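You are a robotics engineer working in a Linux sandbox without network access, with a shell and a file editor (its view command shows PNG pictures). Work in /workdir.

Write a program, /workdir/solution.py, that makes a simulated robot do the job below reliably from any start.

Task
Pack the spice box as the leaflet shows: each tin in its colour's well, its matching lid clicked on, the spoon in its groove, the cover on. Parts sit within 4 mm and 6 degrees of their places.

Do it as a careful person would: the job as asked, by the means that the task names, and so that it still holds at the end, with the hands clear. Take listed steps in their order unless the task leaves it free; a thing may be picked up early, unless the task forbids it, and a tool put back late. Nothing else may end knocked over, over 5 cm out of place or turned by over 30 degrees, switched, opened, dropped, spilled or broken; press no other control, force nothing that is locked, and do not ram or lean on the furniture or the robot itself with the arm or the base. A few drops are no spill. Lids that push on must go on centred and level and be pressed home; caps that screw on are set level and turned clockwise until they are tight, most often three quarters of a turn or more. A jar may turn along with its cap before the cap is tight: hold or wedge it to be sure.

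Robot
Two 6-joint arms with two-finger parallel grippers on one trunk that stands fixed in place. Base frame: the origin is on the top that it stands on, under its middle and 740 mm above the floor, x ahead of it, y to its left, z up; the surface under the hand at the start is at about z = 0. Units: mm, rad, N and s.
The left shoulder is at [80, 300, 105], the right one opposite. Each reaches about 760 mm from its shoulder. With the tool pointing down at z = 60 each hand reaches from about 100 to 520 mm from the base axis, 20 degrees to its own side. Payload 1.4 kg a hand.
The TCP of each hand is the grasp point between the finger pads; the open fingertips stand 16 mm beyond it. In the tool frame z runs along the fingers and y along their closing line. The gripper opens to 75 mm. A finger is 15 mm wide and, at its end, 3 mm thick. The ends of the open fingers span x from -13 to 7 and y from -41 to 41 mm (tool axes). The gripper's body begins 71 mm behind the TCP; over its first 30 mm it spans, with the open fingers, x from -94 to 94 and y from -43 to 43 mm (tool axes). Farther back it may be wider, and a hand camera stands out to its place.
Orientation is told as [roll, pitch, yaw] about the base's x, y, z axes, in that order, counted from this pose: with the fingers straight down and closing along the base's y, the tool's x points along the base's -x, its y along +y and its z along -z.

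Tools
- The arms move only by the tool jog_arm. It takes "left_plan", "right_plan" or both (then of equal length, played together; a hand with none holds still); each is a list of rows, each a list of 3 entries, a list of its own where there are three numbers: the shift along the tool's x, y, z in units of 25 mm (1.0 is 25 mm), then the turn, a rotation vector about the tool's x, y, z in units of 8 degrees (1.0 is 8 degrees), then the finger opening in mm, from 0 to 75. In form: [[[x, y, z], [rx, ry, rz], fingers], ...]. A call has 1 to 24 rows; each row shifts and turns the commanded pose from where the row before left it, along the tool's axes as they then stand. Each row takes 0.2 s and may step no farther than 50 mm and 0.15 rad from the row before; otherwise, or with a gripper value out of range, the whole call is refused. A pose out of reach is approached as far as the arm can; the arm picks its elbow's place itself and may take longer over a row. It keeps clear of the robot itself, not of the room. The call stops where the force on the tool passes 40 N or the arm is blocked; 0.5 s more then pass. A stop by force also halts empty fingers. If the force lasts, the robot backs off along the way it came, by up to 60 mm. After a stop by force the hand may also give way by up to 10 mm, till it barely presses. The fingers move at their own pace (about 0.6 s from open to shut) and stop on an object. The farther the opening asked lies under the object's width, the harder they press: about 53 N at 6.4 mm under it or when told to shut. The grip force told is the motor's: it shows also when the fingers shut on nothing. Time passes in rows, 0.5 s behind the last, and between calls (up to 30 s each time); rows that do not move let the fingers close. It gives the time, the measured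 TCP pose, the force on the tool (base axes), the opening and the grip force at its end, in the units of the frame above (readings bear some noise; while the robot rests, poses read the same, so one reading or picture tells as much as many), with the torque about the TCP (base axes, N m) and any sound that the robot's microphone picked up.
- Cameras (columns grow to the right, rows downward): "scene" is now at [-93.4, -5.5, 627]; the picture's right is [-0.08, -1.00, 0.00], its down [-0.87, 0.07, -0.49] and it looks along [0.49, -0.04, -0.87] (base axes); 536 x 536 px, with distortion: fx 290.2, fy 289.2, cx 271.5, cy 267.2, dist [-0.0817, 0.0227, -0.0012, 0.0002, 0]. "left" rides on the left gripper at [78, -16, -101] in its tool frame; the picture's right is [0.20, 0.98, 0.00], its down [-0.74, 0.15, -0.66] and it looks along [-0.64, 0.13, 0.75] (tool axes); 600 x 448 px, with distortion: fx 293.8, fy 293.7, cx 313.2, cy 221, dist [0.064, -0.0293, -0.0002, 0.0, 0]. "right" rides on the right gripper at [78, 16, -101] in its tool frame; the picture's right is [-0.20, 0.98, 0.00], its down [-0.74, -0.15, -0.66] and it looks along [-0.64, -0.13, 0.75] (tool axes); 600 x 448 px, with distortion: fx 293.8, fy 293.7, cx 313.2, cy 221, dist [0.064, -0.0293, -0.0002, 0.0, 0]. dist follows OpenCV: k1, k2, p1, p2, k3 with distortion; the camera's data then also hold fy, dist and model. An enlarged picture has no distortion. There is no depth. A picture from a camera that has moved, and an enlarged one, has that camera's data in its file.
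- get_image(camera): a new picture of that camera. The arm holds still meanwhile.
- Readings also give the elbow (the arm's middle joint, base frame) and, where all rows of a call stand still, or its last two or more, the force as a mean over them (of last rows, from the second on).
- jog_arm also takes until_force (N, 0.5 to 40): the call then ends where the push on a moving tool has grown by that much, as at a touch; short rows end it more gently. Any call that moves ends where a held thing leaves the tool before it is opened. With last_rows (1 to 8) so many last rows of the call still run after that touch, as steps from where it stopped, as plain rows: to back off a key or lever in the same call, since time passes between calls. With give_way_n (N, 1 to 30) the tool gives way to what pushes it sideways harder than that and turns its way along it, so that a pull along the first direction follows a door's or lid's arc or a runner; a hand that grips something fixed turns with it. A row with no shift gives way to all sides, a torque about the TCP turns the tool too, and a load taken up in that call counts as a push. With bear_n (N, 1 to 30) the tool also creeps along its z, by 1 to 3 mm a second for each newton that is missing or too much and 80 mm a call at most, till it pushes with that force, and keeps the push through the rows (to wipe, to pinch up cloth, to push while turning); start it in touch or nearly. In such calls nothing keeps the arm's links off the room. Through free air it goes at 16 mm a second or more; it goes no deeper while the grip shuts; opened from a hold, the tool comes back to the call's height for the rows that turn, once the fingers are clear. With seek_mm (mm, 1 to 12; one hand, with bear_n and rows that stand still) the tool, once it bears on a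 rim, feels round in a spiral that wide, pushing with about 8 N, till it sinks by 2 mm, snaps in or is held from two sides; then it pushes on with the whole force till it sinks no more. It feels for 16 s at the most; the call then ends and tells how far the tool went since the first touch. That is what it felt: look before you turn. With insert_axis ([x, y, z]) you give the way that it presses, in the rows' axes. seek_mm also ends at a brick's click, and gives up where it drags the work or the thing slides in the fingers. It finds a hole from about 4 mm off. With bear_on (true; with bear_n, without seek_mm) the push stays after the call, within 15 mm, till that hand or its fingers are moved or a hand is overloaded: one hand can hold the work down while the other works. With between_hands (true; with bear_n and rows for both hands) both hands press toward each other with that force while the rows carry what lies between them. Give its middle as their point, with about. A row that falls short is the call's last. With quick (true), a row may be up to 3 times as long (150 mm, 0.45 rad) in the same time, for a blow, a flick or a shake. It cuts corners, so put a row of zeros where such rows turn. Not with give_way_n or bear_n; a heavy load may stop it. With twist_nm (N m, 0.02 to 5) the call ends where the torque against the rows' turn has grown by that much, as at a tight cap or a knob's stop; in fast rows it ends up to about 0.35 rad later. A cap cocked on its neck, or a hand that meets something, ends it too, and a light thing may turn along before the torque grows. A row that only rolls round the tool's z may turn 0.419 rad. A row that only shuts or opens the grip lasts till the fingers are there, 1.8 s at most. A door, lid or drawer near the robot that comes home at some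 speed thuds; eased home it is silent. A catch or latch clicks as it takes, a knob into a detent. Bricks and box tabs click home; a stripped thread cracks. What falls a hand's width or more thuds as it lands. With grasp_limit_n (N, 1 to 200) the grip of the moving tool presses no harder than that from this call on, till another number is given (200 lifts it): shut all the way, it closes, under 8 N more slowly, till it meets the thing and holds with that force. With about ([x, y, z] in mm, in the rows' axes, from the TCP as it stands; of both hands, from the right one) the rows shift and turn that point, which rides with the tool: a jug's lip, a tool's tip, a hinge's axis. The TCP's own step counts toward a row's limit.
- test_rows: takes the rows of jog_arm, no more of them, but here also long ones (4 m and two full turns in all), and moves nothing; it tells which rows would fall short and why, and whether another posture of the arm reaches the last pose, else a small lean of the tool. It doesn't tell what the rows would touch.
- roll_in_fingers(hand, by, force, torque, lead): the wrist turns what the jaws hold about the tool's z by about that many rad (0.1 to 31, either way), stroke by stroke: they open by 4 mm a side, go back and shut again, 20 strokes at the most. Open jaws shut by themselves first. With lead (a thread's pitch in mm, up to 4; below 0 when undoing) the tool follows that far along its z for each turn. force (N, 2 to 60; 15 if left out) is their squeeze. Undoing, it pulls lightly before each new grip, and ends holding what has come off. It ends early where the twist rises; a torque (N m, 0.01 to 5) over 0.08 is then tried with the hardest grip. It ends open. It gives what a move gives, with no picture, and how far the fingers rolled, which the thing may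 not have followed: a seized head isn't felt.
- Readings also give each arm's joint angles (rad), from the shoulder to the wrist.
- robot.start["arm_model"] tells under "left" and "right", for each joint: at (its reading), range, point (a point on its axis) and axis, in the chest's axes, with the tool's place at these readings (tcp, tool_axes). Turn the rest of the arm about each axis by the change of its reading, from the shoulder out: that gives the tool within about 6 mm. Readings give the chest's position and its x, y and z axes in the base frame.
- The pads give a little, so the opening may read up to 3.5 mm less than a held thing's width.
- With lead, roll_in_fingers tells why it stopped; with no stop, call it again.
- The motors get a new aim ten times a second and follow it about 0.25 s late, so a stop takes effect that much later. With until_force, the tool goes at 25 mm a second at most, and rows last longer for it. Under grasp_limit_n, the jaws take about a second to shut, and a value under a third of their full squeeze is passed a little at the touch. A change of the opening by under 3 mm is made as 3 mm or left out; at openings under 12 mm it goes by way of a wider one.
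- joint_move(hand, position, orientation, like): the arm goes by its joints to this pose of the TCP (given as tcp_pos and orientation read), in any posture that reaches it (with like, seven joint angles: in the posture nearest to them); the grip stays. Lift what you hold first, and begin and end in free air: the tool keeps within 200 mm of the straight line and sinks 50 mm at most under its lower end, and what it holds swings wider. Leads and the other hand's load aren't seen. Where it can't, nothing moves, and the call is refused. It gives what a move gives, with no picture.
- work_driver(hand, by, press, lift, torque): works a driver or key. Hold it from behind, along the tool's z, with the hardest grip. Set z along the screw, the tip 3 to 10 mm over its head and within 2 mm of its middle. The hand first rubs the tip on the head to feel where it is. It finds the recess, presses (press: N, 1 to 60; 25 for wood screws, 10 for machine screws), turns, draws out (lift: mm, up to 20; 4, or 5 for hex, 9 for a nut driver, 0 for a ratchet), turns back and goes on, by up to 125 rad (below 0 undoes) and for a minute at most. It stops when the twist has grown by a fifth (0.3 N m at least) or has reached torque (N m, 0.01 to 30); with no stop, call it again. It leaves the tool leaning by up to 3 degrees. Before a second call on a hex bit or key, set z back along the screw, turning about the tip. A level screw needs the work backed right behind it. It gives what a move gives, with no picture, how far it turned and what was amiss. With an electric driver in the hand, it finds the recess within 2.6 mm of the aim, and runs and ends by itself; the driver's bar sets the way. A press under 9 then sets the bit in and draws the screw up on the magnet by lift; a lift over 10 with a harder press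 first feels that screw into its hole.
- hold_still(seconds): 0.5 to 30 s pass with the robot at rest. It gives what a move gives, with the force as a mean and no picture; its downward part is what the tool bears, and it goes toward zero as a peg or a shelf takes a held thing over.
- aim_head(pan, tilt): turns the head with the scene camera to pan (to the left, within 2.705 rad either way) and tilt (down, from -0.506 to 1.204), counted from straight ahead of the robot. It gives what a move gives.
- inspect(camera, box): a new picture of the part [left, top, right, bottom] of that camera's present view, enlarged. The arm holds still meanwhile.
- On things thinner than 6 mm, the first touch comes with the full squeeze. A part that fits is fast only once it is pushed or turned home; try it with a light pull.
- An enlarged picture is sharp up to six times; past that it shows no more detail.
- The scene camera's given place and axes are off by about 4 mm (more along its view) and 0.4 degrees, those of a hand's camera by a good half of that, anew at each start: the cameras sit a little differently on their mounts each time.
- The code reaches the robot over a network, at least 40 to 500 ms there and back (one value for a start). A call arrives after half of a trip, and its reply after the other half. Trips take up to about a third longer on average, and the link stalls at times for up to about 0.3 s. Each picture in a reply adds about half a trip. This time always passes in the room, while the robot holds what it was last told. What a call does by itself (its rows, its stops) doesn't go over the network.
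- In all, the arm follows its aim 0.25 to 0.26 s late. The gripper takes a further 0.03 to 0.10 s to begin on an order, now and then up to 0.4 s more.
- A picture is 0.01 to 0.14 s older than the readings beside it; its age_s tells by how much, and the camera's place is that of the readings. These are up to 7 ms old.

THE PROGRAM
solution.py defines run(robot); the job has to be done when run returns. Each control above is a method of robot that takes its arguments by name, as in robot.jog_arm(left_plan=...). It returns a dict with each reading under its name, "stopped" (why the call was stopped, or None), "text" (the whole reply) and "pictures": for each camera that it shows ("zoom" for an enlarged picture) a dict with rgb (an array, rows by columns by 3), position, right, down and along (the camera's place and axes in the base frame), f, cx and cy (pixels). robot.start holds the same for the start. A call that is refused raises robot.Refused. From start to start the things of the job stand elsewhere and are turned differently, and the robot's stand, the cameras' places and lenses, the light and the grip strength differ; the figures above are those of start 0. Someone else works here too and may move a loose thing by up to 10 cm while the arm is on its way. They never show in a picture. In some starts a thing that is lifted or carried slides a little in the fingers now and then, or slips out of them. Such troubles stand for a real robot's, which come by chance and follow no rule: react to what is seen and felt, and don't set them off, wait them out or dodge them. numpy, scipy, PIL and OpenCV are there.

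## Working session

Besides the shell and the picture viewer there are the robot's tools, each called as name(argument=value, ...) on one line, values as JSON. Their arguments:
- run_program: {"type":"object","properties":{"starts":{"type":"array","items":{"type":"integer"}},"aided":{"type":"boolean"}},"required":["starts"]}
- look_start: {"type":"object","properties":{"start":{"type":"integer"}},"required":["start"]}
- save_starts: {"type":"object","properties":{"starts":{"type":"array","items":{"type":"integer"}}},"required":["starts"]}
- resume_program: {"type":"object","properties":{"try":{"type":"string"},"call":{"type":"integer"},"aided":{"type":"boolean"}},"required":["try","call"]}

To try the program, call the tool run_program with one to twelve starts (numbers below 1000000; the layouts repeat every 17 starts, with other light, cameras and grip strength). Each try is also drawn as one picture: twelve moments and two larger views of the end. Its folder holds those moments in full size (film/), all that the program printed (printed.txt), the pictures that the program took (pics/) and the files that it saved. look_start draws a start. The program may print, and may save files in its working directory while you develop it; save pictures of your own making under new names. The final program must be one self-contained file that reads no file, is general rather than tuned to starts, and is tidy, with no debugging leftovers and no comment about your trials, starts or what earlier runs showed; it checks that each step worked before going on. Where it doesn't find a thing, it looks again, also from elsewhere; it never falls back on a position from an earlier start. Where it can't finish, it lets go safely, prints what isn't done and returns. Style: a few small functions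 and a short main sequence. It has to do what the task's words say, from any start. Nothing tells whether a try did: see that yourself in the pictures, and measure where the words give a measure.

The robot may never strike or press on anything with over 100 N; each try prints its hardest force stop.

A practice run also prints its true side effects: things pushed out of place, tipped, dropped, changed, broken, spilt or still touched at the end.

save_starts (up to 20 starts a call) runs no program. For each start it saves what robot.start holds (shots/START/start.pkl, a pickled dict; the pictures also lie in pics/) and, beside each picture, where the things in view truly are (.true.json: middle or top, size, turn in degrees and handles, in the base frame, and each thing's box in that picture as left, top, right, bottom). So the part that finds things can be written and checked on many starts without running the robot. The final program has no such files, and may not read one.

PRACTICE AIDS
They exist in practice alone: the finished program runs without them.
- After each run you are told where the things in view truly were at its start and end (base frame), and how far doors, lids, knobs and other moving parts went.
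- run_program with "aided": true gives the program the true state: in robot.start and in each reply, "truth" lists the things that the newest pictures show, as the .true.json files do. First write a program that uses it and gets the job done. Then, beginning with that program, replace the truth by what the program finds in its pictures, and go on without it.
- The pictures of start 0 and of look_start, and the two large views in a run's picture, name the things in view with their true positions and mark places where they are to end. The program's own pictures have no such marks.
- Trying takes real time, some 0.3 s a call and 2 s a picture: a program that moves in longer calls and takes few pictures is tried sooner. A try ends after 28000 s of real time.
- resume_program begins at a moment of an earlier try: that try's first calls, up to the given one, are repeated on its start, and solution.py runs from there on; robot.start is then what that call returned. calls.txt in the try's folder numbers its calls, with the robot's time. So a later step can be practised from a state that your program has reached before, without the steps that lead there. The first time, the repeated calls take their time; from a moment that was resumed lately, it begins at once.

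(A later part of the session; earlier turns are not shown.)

```bash
cd /workdir; wc -l src/*; cat dev/build.sh; ls dev
```

```text
  154 src/p1_base.py
  283 src/p2_models.py
  255 src/p3_vision.py
  211 src/p4_arm.py
  425 src/p5_task.py
 1328 total
#!/bin/bash
# build.sh [experiment.py]  -> solution.py with the development wrappers;  build.sh final -> the plain program
cd /workdir
if [ "$1" = final ]; then python -c "import sys;sys.path.insert(0,'dev');import replay;open('solution.py','w').write(replay.source())"
else python -c "import sys;sys.path.insert(0,'dev');import replay;open('solution.py','w').write(replay.source())"; cat $1 dev/tail.py >> solution.py </dev/null; fi
python -m py_compile solution.py && wc -l solution.py
an1.py
an2.py
base_exp.py
build.sh
cam.py
core.py
dry.py
e1.py
e2.py
e3.py
e4.py
e5.py
ed.py
ends.py
f.sh
frontrow.py
kin.py
lastn.py
mont.py
replay.py
show.py
sum.py
surv.py
surveyed.py
tail.py
x_drop.py
x_recover.py
x_tumble.py
```

View /workdir/runs/034_start160/film.png

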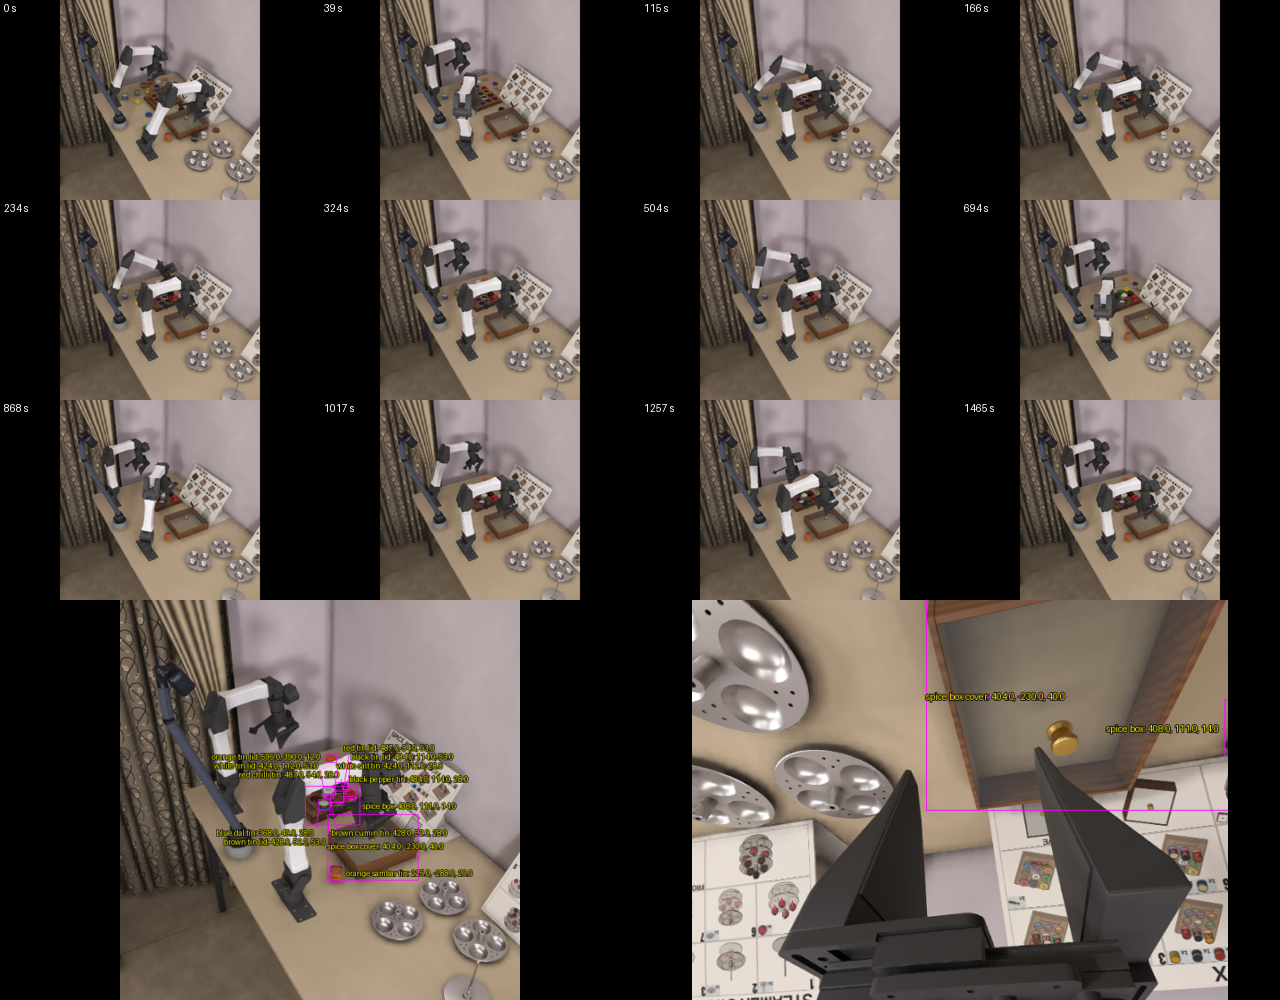

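```bash
cd /workdir && sed -n 1,445p solution.py
```

```text
"""Pack the spice box: tins, lids, spoon and cover, in the leaflet's order.

Lengths are in mm and poses are 4 x 4 matrices in the base frame. The hand cameras find each
thing by fitting a model of it, and the box itself serves to calibrate both arms.
"""
from collections import namedtuple
from contextlib import suppress
from copy import copy
from functools import partial
from itertools import chain, islice, product

import cv2
import numpy as np
from numpy.linalg import inv, norm
from scipy.ndimage import maximum_filter1d, minimum_filter1d
from scipy.optimize import least_squares
from scipy.spatial.transform import Rotation

UP = np.array([0.0, 0.0, 1.0])
FINGERS_DOWN = np.diag([-1.0, 1.0, -1.0])


class Trouble(Exception):
    """A step did not work."""


# ---------------------------------------------------------------- geometry

def turn(vector):
    return cv2.Rodrigues(np.asarray(vector, float))[0]


def frame(position=(0, 0, 0), rotation=np.eye(3)):
    pose = np.eye(4)
    pose[:3, :3], pose[:3, 3] = rotation, position
    return pose


def position(pose):
    return pose[..., :3, 3]


def upright(position, yaw=0.0):
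    return frame(position, turn(UP * yaw))


def carry(pose, points):
    """Points given in the frame of a pose, or of each of many."""
    origin = position(pose)[:, None] if pose.ndim > 2 else position(pose)
    return np.asarray(points, float) @ np.swapaxes(pose[..., :3, :3], -1, -2) + origin


def gap(a, b):
    """The shift and the rotation vector that lead from pose a to pose b."""
    return np.r_[b[:3, 3] - a[:3, 3], Rotation.from_matrix(b[:3, :3] @ a[:3, :3].T).as_rotvec()]


def nudge(pose, step):
    return frame(pose[:3, 3] + step[:3], turn(step[3:]) @ pose[:3, :3])


def nudges(steps):
    """The poses that rows of shift and rotation vector stand for."""
    poses = np.tile(np.eye(4), (len(steps), 1, 1))
    poses[:, :3, :3], poses[:, :3, 3] = Rotation.from_rotvec(steps[:, 3:]).as_matrix(), steps[:, :3]
    return poses


def tipped(height, yaw, roll, pitch=0):
    """A turn about the point at this height; angles in degrees."""
    return frame(UP * height, Rotation.from_euler("xyz", [roll, pitch, yaw], degrees=True).as_matrix()) @ frame(-UP * height)


def between(a, b, stride, angle):
    """Poses from just after a up to b, at most stride and angle apart."""
    way = gap(a, b)
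    count = int(max(norm(way[:3]) / stride, norm(way[3:]) / angle)) + 1
    return [nudge(a, way * k / count) for k in range(1, count + 1)]


def raised(pose, height):
    return frame(UP * height) @ pose


def drawn_up(hand, height):
    """A hand's pose raised within the plane of its fingers."""
    way = UP - hand[2, 1] * hand[:3, 1]
    return frame(way * height / way[2]) @ hand


def level(pose):
    return upright(position(pose), heading(pose[:3, 0]))


def heading(vector):
    return np.arctan2(vector[1], vector[0])


def unit(vectors):
    return vectors / (norm(vectors, axis=-1, keepdims=True) + 1e-9)


def arc(radius, z, count, start=0, end=360, centre=(0, 0)):
    """Rows of point and tangent along a level circle, from one angle in degrees to the other."""
    angle = np.radians(start + (end - start) * (np.arange(count) + 0.5) / count)
    outward = np.c_[np.cos(angle), np.sin(angle), 0 * angle]
    return np.c_[radius * outward + [*centre, z], np.sign(end - start) * np.cross(UP, outward)]


def line(a, b, count):
    """Rows of point and tangent along a straight line."""
    span = np.subtract(b, a)
    return np.c_[a + np.outer((np.arange(count) + 0.5) / count, span), np.tile(unit(span), (count, 1))]


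def loop(corners, spacing):
    """Rows of point and tangent round a polygon."""
    sides = zip(corners, np.roll(corners, -1, axis=0))
    return np.vstack([line(a, b, int(norm(b - a) / spacing) + 1) for a, b in sides])


def rectangle(x, y, z, spacing, centre=0):
    return loop(np.array([(centre - x, -y, z), (centre + x, -y, z), (centre + x, y, z), (centre - x, y, z)], float), spacing)


def silhouette(points, eye, spacing):
    """The outline of a convex solid as seen from eye."""
    ahead = unit(points.mean(0) - eye)
    right = unit(np.cross(ahead, [0.001, 0, 1]))
    local = (points - eye) @ np.transpose([right, np.cross(right, ahead), ahead])
    corners = cv2.convexHull(np.float32(local[:, :2] / np.maximum(local[:, 2:], 5)), returnPoints=False)
    return loop(points[corners.ravel()], spacing)


def block(xs, ys, zs):
    return np.array([(x, y, z) for x in xs for y in ys for z in zs], float)


def lathe(*rings, centre=(0, 0)):
    """Points on a round solid, given as (radius, z) pairs."""
    return np.vstack([arc(radius, z, 32, centre=centre)[:, :3] for radius, z in rings])


def hand_pose(position, yaw, lean, roll=0):
    """A tool pose with the fingers leaning toward yaw; angles in degrees."""
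    rotation = Rotation.from_euler("xyz", [roll, -lean, yaw], degrees=True).as_matrix()
    return frame(position, rotation @ FINGERS_DOWN)


def hand_angles(pose):
    """The yaw, lean and roll of a tool pose, in degrees."""
    return Rotation.from_matrix(pose[:3, :3] @ FINGERS_DOWN).as_euler("xyz", degrees=True)[::-1] * [1, -1, 1]


# ---------------------------------------------------------------- the things

# Paints are multiples of the table's colour. For each set: faces that look up, walls, the spice.
SETS = {
    "red": ((1.0, 0.35, 0.38), (0.62, 0.22, 0.21), (0.62, 0.25, 0.25)),
    "black": ((0.34, 0.35, 0.4), (0.22, 0.21, 0.2), (0.22, 0.22, 0.25)),
    "yellow": ((1.2, 1.12, 0.5), (0.86, 0.78, 0.3), (0.82, 0.66, 0.25)),
    "brown": ((0.7, 0.54, 0.48), (0.48, 0.36, 0.3), (0.43, 0.37, 0.31)),
    "white": ((1.45, 1.57, 1.85), (0.75, 0.78, 0.87), (1.05, 1.14, 1.33)),
    "green": ((0.37, 0.72, 0.47), (0.3, 0.53, 0.37), (0.56, 0.7, 0.48)),
    "blue": ((0.37, 0.59, 1.22), (0.26, 0.42, 0.8), (0.66, 0.68, 0.71)),
    "purple": ((0.58, 0.42, 1.05), (0.38, 0.27, 0.6), (0.29, 0.25, 0.3)),
    "orange": ((1.2, 0.68, 0.33), (0.66, 0.41, 0.21), (0.64, 0.38, 0.25)),
}
PAINT = {"table": (1, 1, 1), "wood": (0.81, 0.63, 0.56), "finger": (0.3, 0.33, 0.38),
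         "brass": (1.0, 0.83, 0.45), "handle": (0.98, 0.83, 0.63), "frame": (0.62, 0.47, 0.39)}
PAINT.update({colour + part: paint for colour in SETS for part, paint in zip(("", " wall", " spice"), SETS[colour])})

# The leaflet fills the box row by row, from the back.
ROWS = (("red", "black", "yellow"), ("brown", "white", "green"), ("blue", "purple", "orange"))
WELLS = {colour: (77 - 60 * i, 60 * j - 60) for i, row in enumerate(ROWS) for j, colour in enumerate(row)}


def sides(radius, low, high, count):
    """The outline of an upright cylinder's wall, seen from -x."""
    x, y = -0.14 * radius, 0.99 * radius
    return np.r_[line((x, -y, low), (x, -y, high), count), line((x, y, high), (x, y, low), count)]


def moved(model, pose):
    return {paint: np.c_[carry(pose, edges[:, :3]), edges[:, 3:] @ pose[:3, :3].T] for paint, edges in model.items()}


# A way to take a thing: the roll that brings that side up, the fingertips' height and the thing's width
# there, the opening, and how much farther the fingers must reach when they lean right over.
Grip = namedtuple("Grip", "roll height width opening overlap")


class Thing:
    """Anything on the table. Its model(eye) maps each paint to edges that have this paint on their left."""

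    colour = None
    shape = ()  # upright blocks: half length, half width, corner radius, height
    middle = 0  # the height of its middle
    marks = ()  # points at which its marking paint shows from afar
    depth = 0  # how far it sinks into its seat
    turns = [(0, 0)]  # the yaws and rolls, in degrees, at which it looks different as it stands
    tumbles = []  # and as it may lie after a fall
    doubles = []  # the other poses in which it has much the same outline
    rocks = []  # the rolls and pitches from which it falls upright
    rests = [(0, 0)]  # and those at which it lies still
    spins = [0]  # the turns at which it may be set down
    yaws = range(0, 360, 10)  # the sides from which it can be taken
    grips = []
    twists = [(0, 0)]  # how far askew, in yaw and roll, the fingers may close on it
    leans = (20, 15, 25, 10, 30, 5)  # the hand's leans that let its camera guide it into its seat
    doubt = 0.35  # a lower score is no sighting
    zoom = 2  # how far a close picture of it may be enlarged
    give = (4, 4, 4, 4, 4, 3)  # how far it may shift in the fingers, in mm and degrees about its own axes
    weight = 0.3  # N
    pushes = (6,)  # the forces, in N, with which it is pressed home
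    slack = 12  # how far the fingers open to let it go
    play = 5  # how far from its seat it may seem to be

    def __init__(self, name, mark=None, seat=None):
        self.name, self.mark, self.seat = name, mark, seat  # seat is its place in the box
        self.pose, self.packed = None, False
        self.last, self.guesses = np.array([350, 0, 0]), []  # where it was last seen or held, and has been sought since

    @property
    def tilted(self):
        return self.pose[2, 2] < 0.97

    @property
    def grip(self):
        """The way to take it from the side that is up."""
        return max(self.grips, key=lambda grip: (self.pose @ tipped(0, 0, grip.roll))[2, 2])

    @property
    def pinched(self):
        """Where the fingers take it, in its own frame."""
        return tipped(self.middle, 0, self.grip.roll) @ frame(UP * self.grip.height)

    @property
    def handle(self):
        """The same as a level pose in the base frame."""
        return level(self.pose @ self.pinched)

    def lose(self, why):
        """End the present attempt; the next one begins with a look over the table."""
        self.pose = None
        raise Trouble(f"the {self.name} {why}")

    def solids(self, pose):
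        ring = arc(1, 0, 16)[:, :3]
        return [carry(pose, np.vstack([ring * radius + np.sign(ring) * [x - radius, y - radius, 0] + UP * z for z in (0, height)]))
                for x, y, radius, height in self.shape]

    def opaque(self, pose):
        return self.solids(pose)

    def bottom(self, pose):
        return np.vstack(self.solids(pose))[:, 2].min()

    def distance(self, points):
        local, nearest = carry(inv(self.pose), points), np.inf
        for x, y, radius, height in self.shape:
            beyond = abs(local[..., :2]) - [x - radius, y - radius]
            aside = norm(np.maximum(beyond, 0), axis=-1) + np.minimum(beyond.max(-1), 0) - radius
            nearest = np.minimum(nearest, np.maximum(aside, local[..., 2] - height))
        return nearest

    def grasps(self, lean):
        """Pairs of a hand pose in its frame, and of its pose in the hand once the fingers have shut."""
        slant, pinched = np.sin(np.radians(lean)), self.pinched
        leaning = hand_pose((self.grip.overlap * slant * abs(slant), 0, 0), 0, lean) @ frame(-UP * FINGER[0][0])
        for yaw, twist in product(self.yaws, self.twists):
            hand, askew = tipped(0, yaw, 0) @ leaning, Rotation.from_euler("zx", twist, degrees=True).as_matrix()
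            yield pinched @ frame(rotation=askew) @ hand, inv(pinched @ hand)

    def resting(self, places):
        """Lists of poses in which it may be left at these places, the most helpful first."""
        def all_round(angles):
            poses = [tipped(0, yaw, *tilt) for tilt in angles for yaw in range(0, 360, 30)]
            return [place @ raised(pose, -self.bottom(pose)) for pose in poses for place in places[:2]]

        return [places + all_round(self.rocks if self.tilted else [])] + [all_round([rest]) for rest in self.rests]


class Post(Thing):
    """A part of the robot that stands on the table."""

    def __init__(self, position, radius, height):
        super().__init__("robot")
        self.pose, self.shape = upright(position * [1, 1, 0]), [(radius, radius, radius, height)]


class Fringe:
    """The table to both sides of the work, where other things may lie. The hands keep off it unless there is no other way."""

    def distance(self, points):
        return np.maximum(450 - abs(points[..., 1]), points[..., 2] - 14).clip(2)


class Leaflet(Thing):
    """The leaflet leans back on its stand, before the wall. Its origin is its lower left corner."""

    slope, span = np.array([0.47, 0, 0.88]), np.array([0, -422, 0])

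    def model(self, eye):
        edge = 160 * self.slope
        return {"white": np.r_[line(edge, (0, 0, 0), 16), line((0, 0, 0), self.span, 24), line(self.span, self.span + edge, 16)]}

    def distance(self, points):
        x, y, z = np.moveaxis(carry(inv(self.pose), points), -1, 0)
        board = np.max([z * self.slope[0] - x * self.slope[2], y, self.span[1] - y], axis=0)
        return np.minimum(board, 200 - x) - 8


class Tin(Thing):
    shape, spins, marks = [(22, 22, 22, 40)], range(0, 360, 10), arc(22, 11, 5, 130, 230)[:, :3]
    middle, tumbles, rocks, rests = 20, list(product(range(0, 360, 20), (25, 50, 75, 90))), [(25, 0)], [(90, 0)]
    grips, depth, doubt = [Grip(0, 30, 42.5, 64, 10)], 20, 0.22

    def __init__(self, colour):
        super().__init__(colour + " tin", colour + " wall", upright((*WELLS[colour], 8)))
        self.colour = colour

    def model(self, eye):
        model = {self.name: arc(22, 40, 16, 105, 255)}
        if eye[2] > 55:
            model = {self.colour + " spice": arc(21, 40, 48), self.name: arc(21, 35.1, 12, -60, 60)}
        if eye[2] < -15:  # no spice may show in its bottom
            model[self.colour + " spice"] = arc(20.5, 0, 32)
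        if self.packed:
            model |= {self.mark: np.r_[arc(22.1, 30.8, 24, 255, 105), sides(22.1, 22, 30, 4)], "steel": sides(22, 32, 40, 4)}
        else:
            label = np.r_[arc(22.1, 7, 20, 105, 255), arc(22.1, 30.8, 20, 255, 105), sides(22.1, 9, 29, 8)]
            model |= {self.mark: label, "steel": arc(22, 1.4, 16, 115, 245)}
        return moved(model, upright((0, 0, 0), heading(-eye)))


class Lid(Thing):
    shape, spins, marks = [(25, 25, 25, 10), (9, 9, 9, 24)], range(0, 360, 10), arc(15, 10, 5)[:, :3]
    middle, tumbles, rocks, rests = 8, list(product(range(0, 360, 30), (20, 45))), [(20, 0), (60, 0)], [(140, 0)]
    doubles = [tipped(4.5, 0, 180)]
    grips, depth, pushes = [Grip(0, 16, 14, 40, 9), Grip(180, 7.5, 49, 70, 10)], 7, (10, 18, 24, 29, 33, 36)

    def __init__(self, colour):
        super().__init__(colour + " lid", colour, upright((*WELLS[colour], 41)))
        self.colour = colour

    def model(self, eye):
        """From below it looks the same, but for a hollow in place of the knob."""
        below = eye[2] < 4.5
        model = {self.colour + " wall": np.r_[arc(24.75, -0.5, 32, 100, 260), sides(24.75, 1, 8, 3)], self.mark: arc(24.25, 9.3, 32, -90, 90),
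                 "rims": arc(24.75, 8.6, 20, 110, 250), "inner": arc(22.3, 9, 32) if below else arc(7, 24, 12)}
        return moved(model, tipped(4.5, np.degrees(heading(-eye)), 180 * below))


class Spoon(Thing):
    shape, turns, yaws, leans = [(51, 9, 9, 19)], list(product(range(0, 360, 6), [0])), [0, 180], (35, 40, 45)
    middle, tumbles = 9, list(product(range(0, 360, 8), (-90, 90)))
    rocks, rests = [(0, -45)], [(0, 0), (90, 0), (-90, 0), (90, -45), (-90, -45), (180, 0)]
    doubles = [tipped(9.5, 0, roll) for roll in (90, 180, 270)]
    twists = [(yaw, roll) for yaw in range(-30, 31, 10) for roll in range(-30, 31, 10)]
    grips = [Grip(0, 13.5, 14, 34, 0), Grip(90, 11, 16, 40, 0), Grip(-90, 11, 16, 40, 0), Grip(180, 12, 14, 34, 0)]
    marks, depth, give, pushes, slack, play = [(0, 0, 17)], 8, (4, 1, 4, 1.5, 4, 1), (), 6, 3.5

    def __init__(self):
        super().__init__("spoon", "handle", upright((-92, 0, 20), -np.pi / 2))

    def model(self, eye):
        handle = block((-12.8, 47.8), (-2.8, 2.8), (3.2, 15.8))[:, None] + 3.2 * unit(block(*[(-1, 0, 1)] * 3))
        bowl = lathe((11, 10.8), (9.5, 3.7), (5, 0), centre=(-40, 0))
        rims = [(10, 10.8), (11, 10.8)] if eye[2] > 0 else [(5, 0)]
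        return {"handle": silhouette(handle.reshape(-1, 3), eye, 3), "brass": silhouette(bowl, eye, 2),
                "inner": np.vstack([arc(*rim, 30, centre=(-40, 0)) for rim in rims])}


class Cover(Thing):
    shape, turns, leans = [(121, 104, 2, 55), (13, 13, 13, 80)], list(product(range(0, 180, 3), [0])), (20, 25, 15)
    middle, spins, marks = 28, [0, 180], [(0, 0, 80)]
    grips, depth, doubt, zoom, weight = [Grip(0, 64, 23, 50, 0)], 13, 0.28, 1, 4.2

    def __init__(self):
        super().__init__("cover", "brass", upright((0, 0, 15)))

    def opaque(self, pose):
        """The knob and the four walls; the top is glass."""
        walls = [block((x * 115, x * 121), (-104, 104), (0, 55)) for x in (-1, 1)] + [block((-121, 121), (y * 98, y * 104), (0, 55)) for y in (-1, 1)]
        return [carry(pose, solid) for solid in (*walls, lathe((13, 52), (13, 80)))]

    def model(self, eye):
        facing = np.degrees(heading(eye))
        knob = np.r_[silhouette(lathe((12.5, 74), (12.5, 77.3), (10.9, 80)), eye, 3), arc(12.9, 55, 24, facing - 110, facing + 110)]
        return {"frame": silhouette(block((-121, 121), (-104, 104), (0, 55)), eye, 10), "wood": rectangle(115, -98, 55, 10), "brass": knob}


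class Box(Thing):
    shape = [(121, 104, 2, 28)]

    def __init__(self):
        super().__init__("box")
        self.contents = []

    def model(self, eye):
        """The rims of the block, the groove and the wells, as far as the contents leave them in sight."""
        model = {colour: arc(27.8, 28, 36, centre=well) for colour, well in WELLS.items() if colour != "brown"}
        model["rims"] = np.vstack([rectangle(113.6, 96.7, 28, 6), rectangle(13, 57.5, 28, 5, -92)]
                                  + [arc(22.8, 28, 18, centre=well) for well in WELLS.values()])
        for part in self.contents:
            for paint, edges in model.items():
                rays = edges[:, None, :3] + unit(eye - edges[:, None, :3]) * np.arange(2, 70, 5)[:, None]
                model[paint] = edges[part.distance(carry(self.pose, rays)).min(1) > 0]
        return {paint: edges for paint, edges in model.items() if len(edges)}

    def patches(self):
        """Points at which each well's colour shows from afar. Brown does not show on the wood."""
        lidded = [part.colour for part in self.contents if isinstance(part, Lid)]
        return {colour: arc(*((20, 51) if colour in lidded else (26, 28)), 9, centre=well)
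                for colour, well in WELLS.items() if colour != "brown"}


FINGER = ((13, -9, 1.6), (-13, -28, 6.3), (-48, -49, 20.5), (-75, -94, 25))  # z, far edge's x, thickness


def finger_model(opening):
    edges = []
    for side in (-1, 1):
        outer = [(7.8, side * (opening / 2 + thickness), z) for z, _, thickness in FINGER[2::-1]]
        inner = [(far, side * opening / 2, z) for z, far, _ in FINGER[:3]]
        edges += [line(*pair[::side], 10) for corners in (outer, inner) for pair in zip(corners, corners[1:])]
    return {"finger": np.vstack(edges)}


def finger_solids(opening):
    """Corner points of convex pieces that cover the fingers and the gripper's body."""
    solids = [[(x, y, z) for x in (-94, 12) for y in (-65, 65) for z in (-62, -85)]]
    for side in (-1, 1):
        slices = [[(x, side * (opening / 2 + y), z) for x in (8, far) for y in (0, thickness)] for z, far, thickness in FINGER]
        solids += [a + b for a, b in zip(slices, slices[1:])]
    return np.array(solids, float)


# ---------------------------------------------------------------- seeing

TONES = np.float32([[0.33, 1.5, -0.75], [0.33, -1.5, -0.75], [0.33, 0, 1.5]])  # to brightness and two hues


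def sample(image, uv):
```

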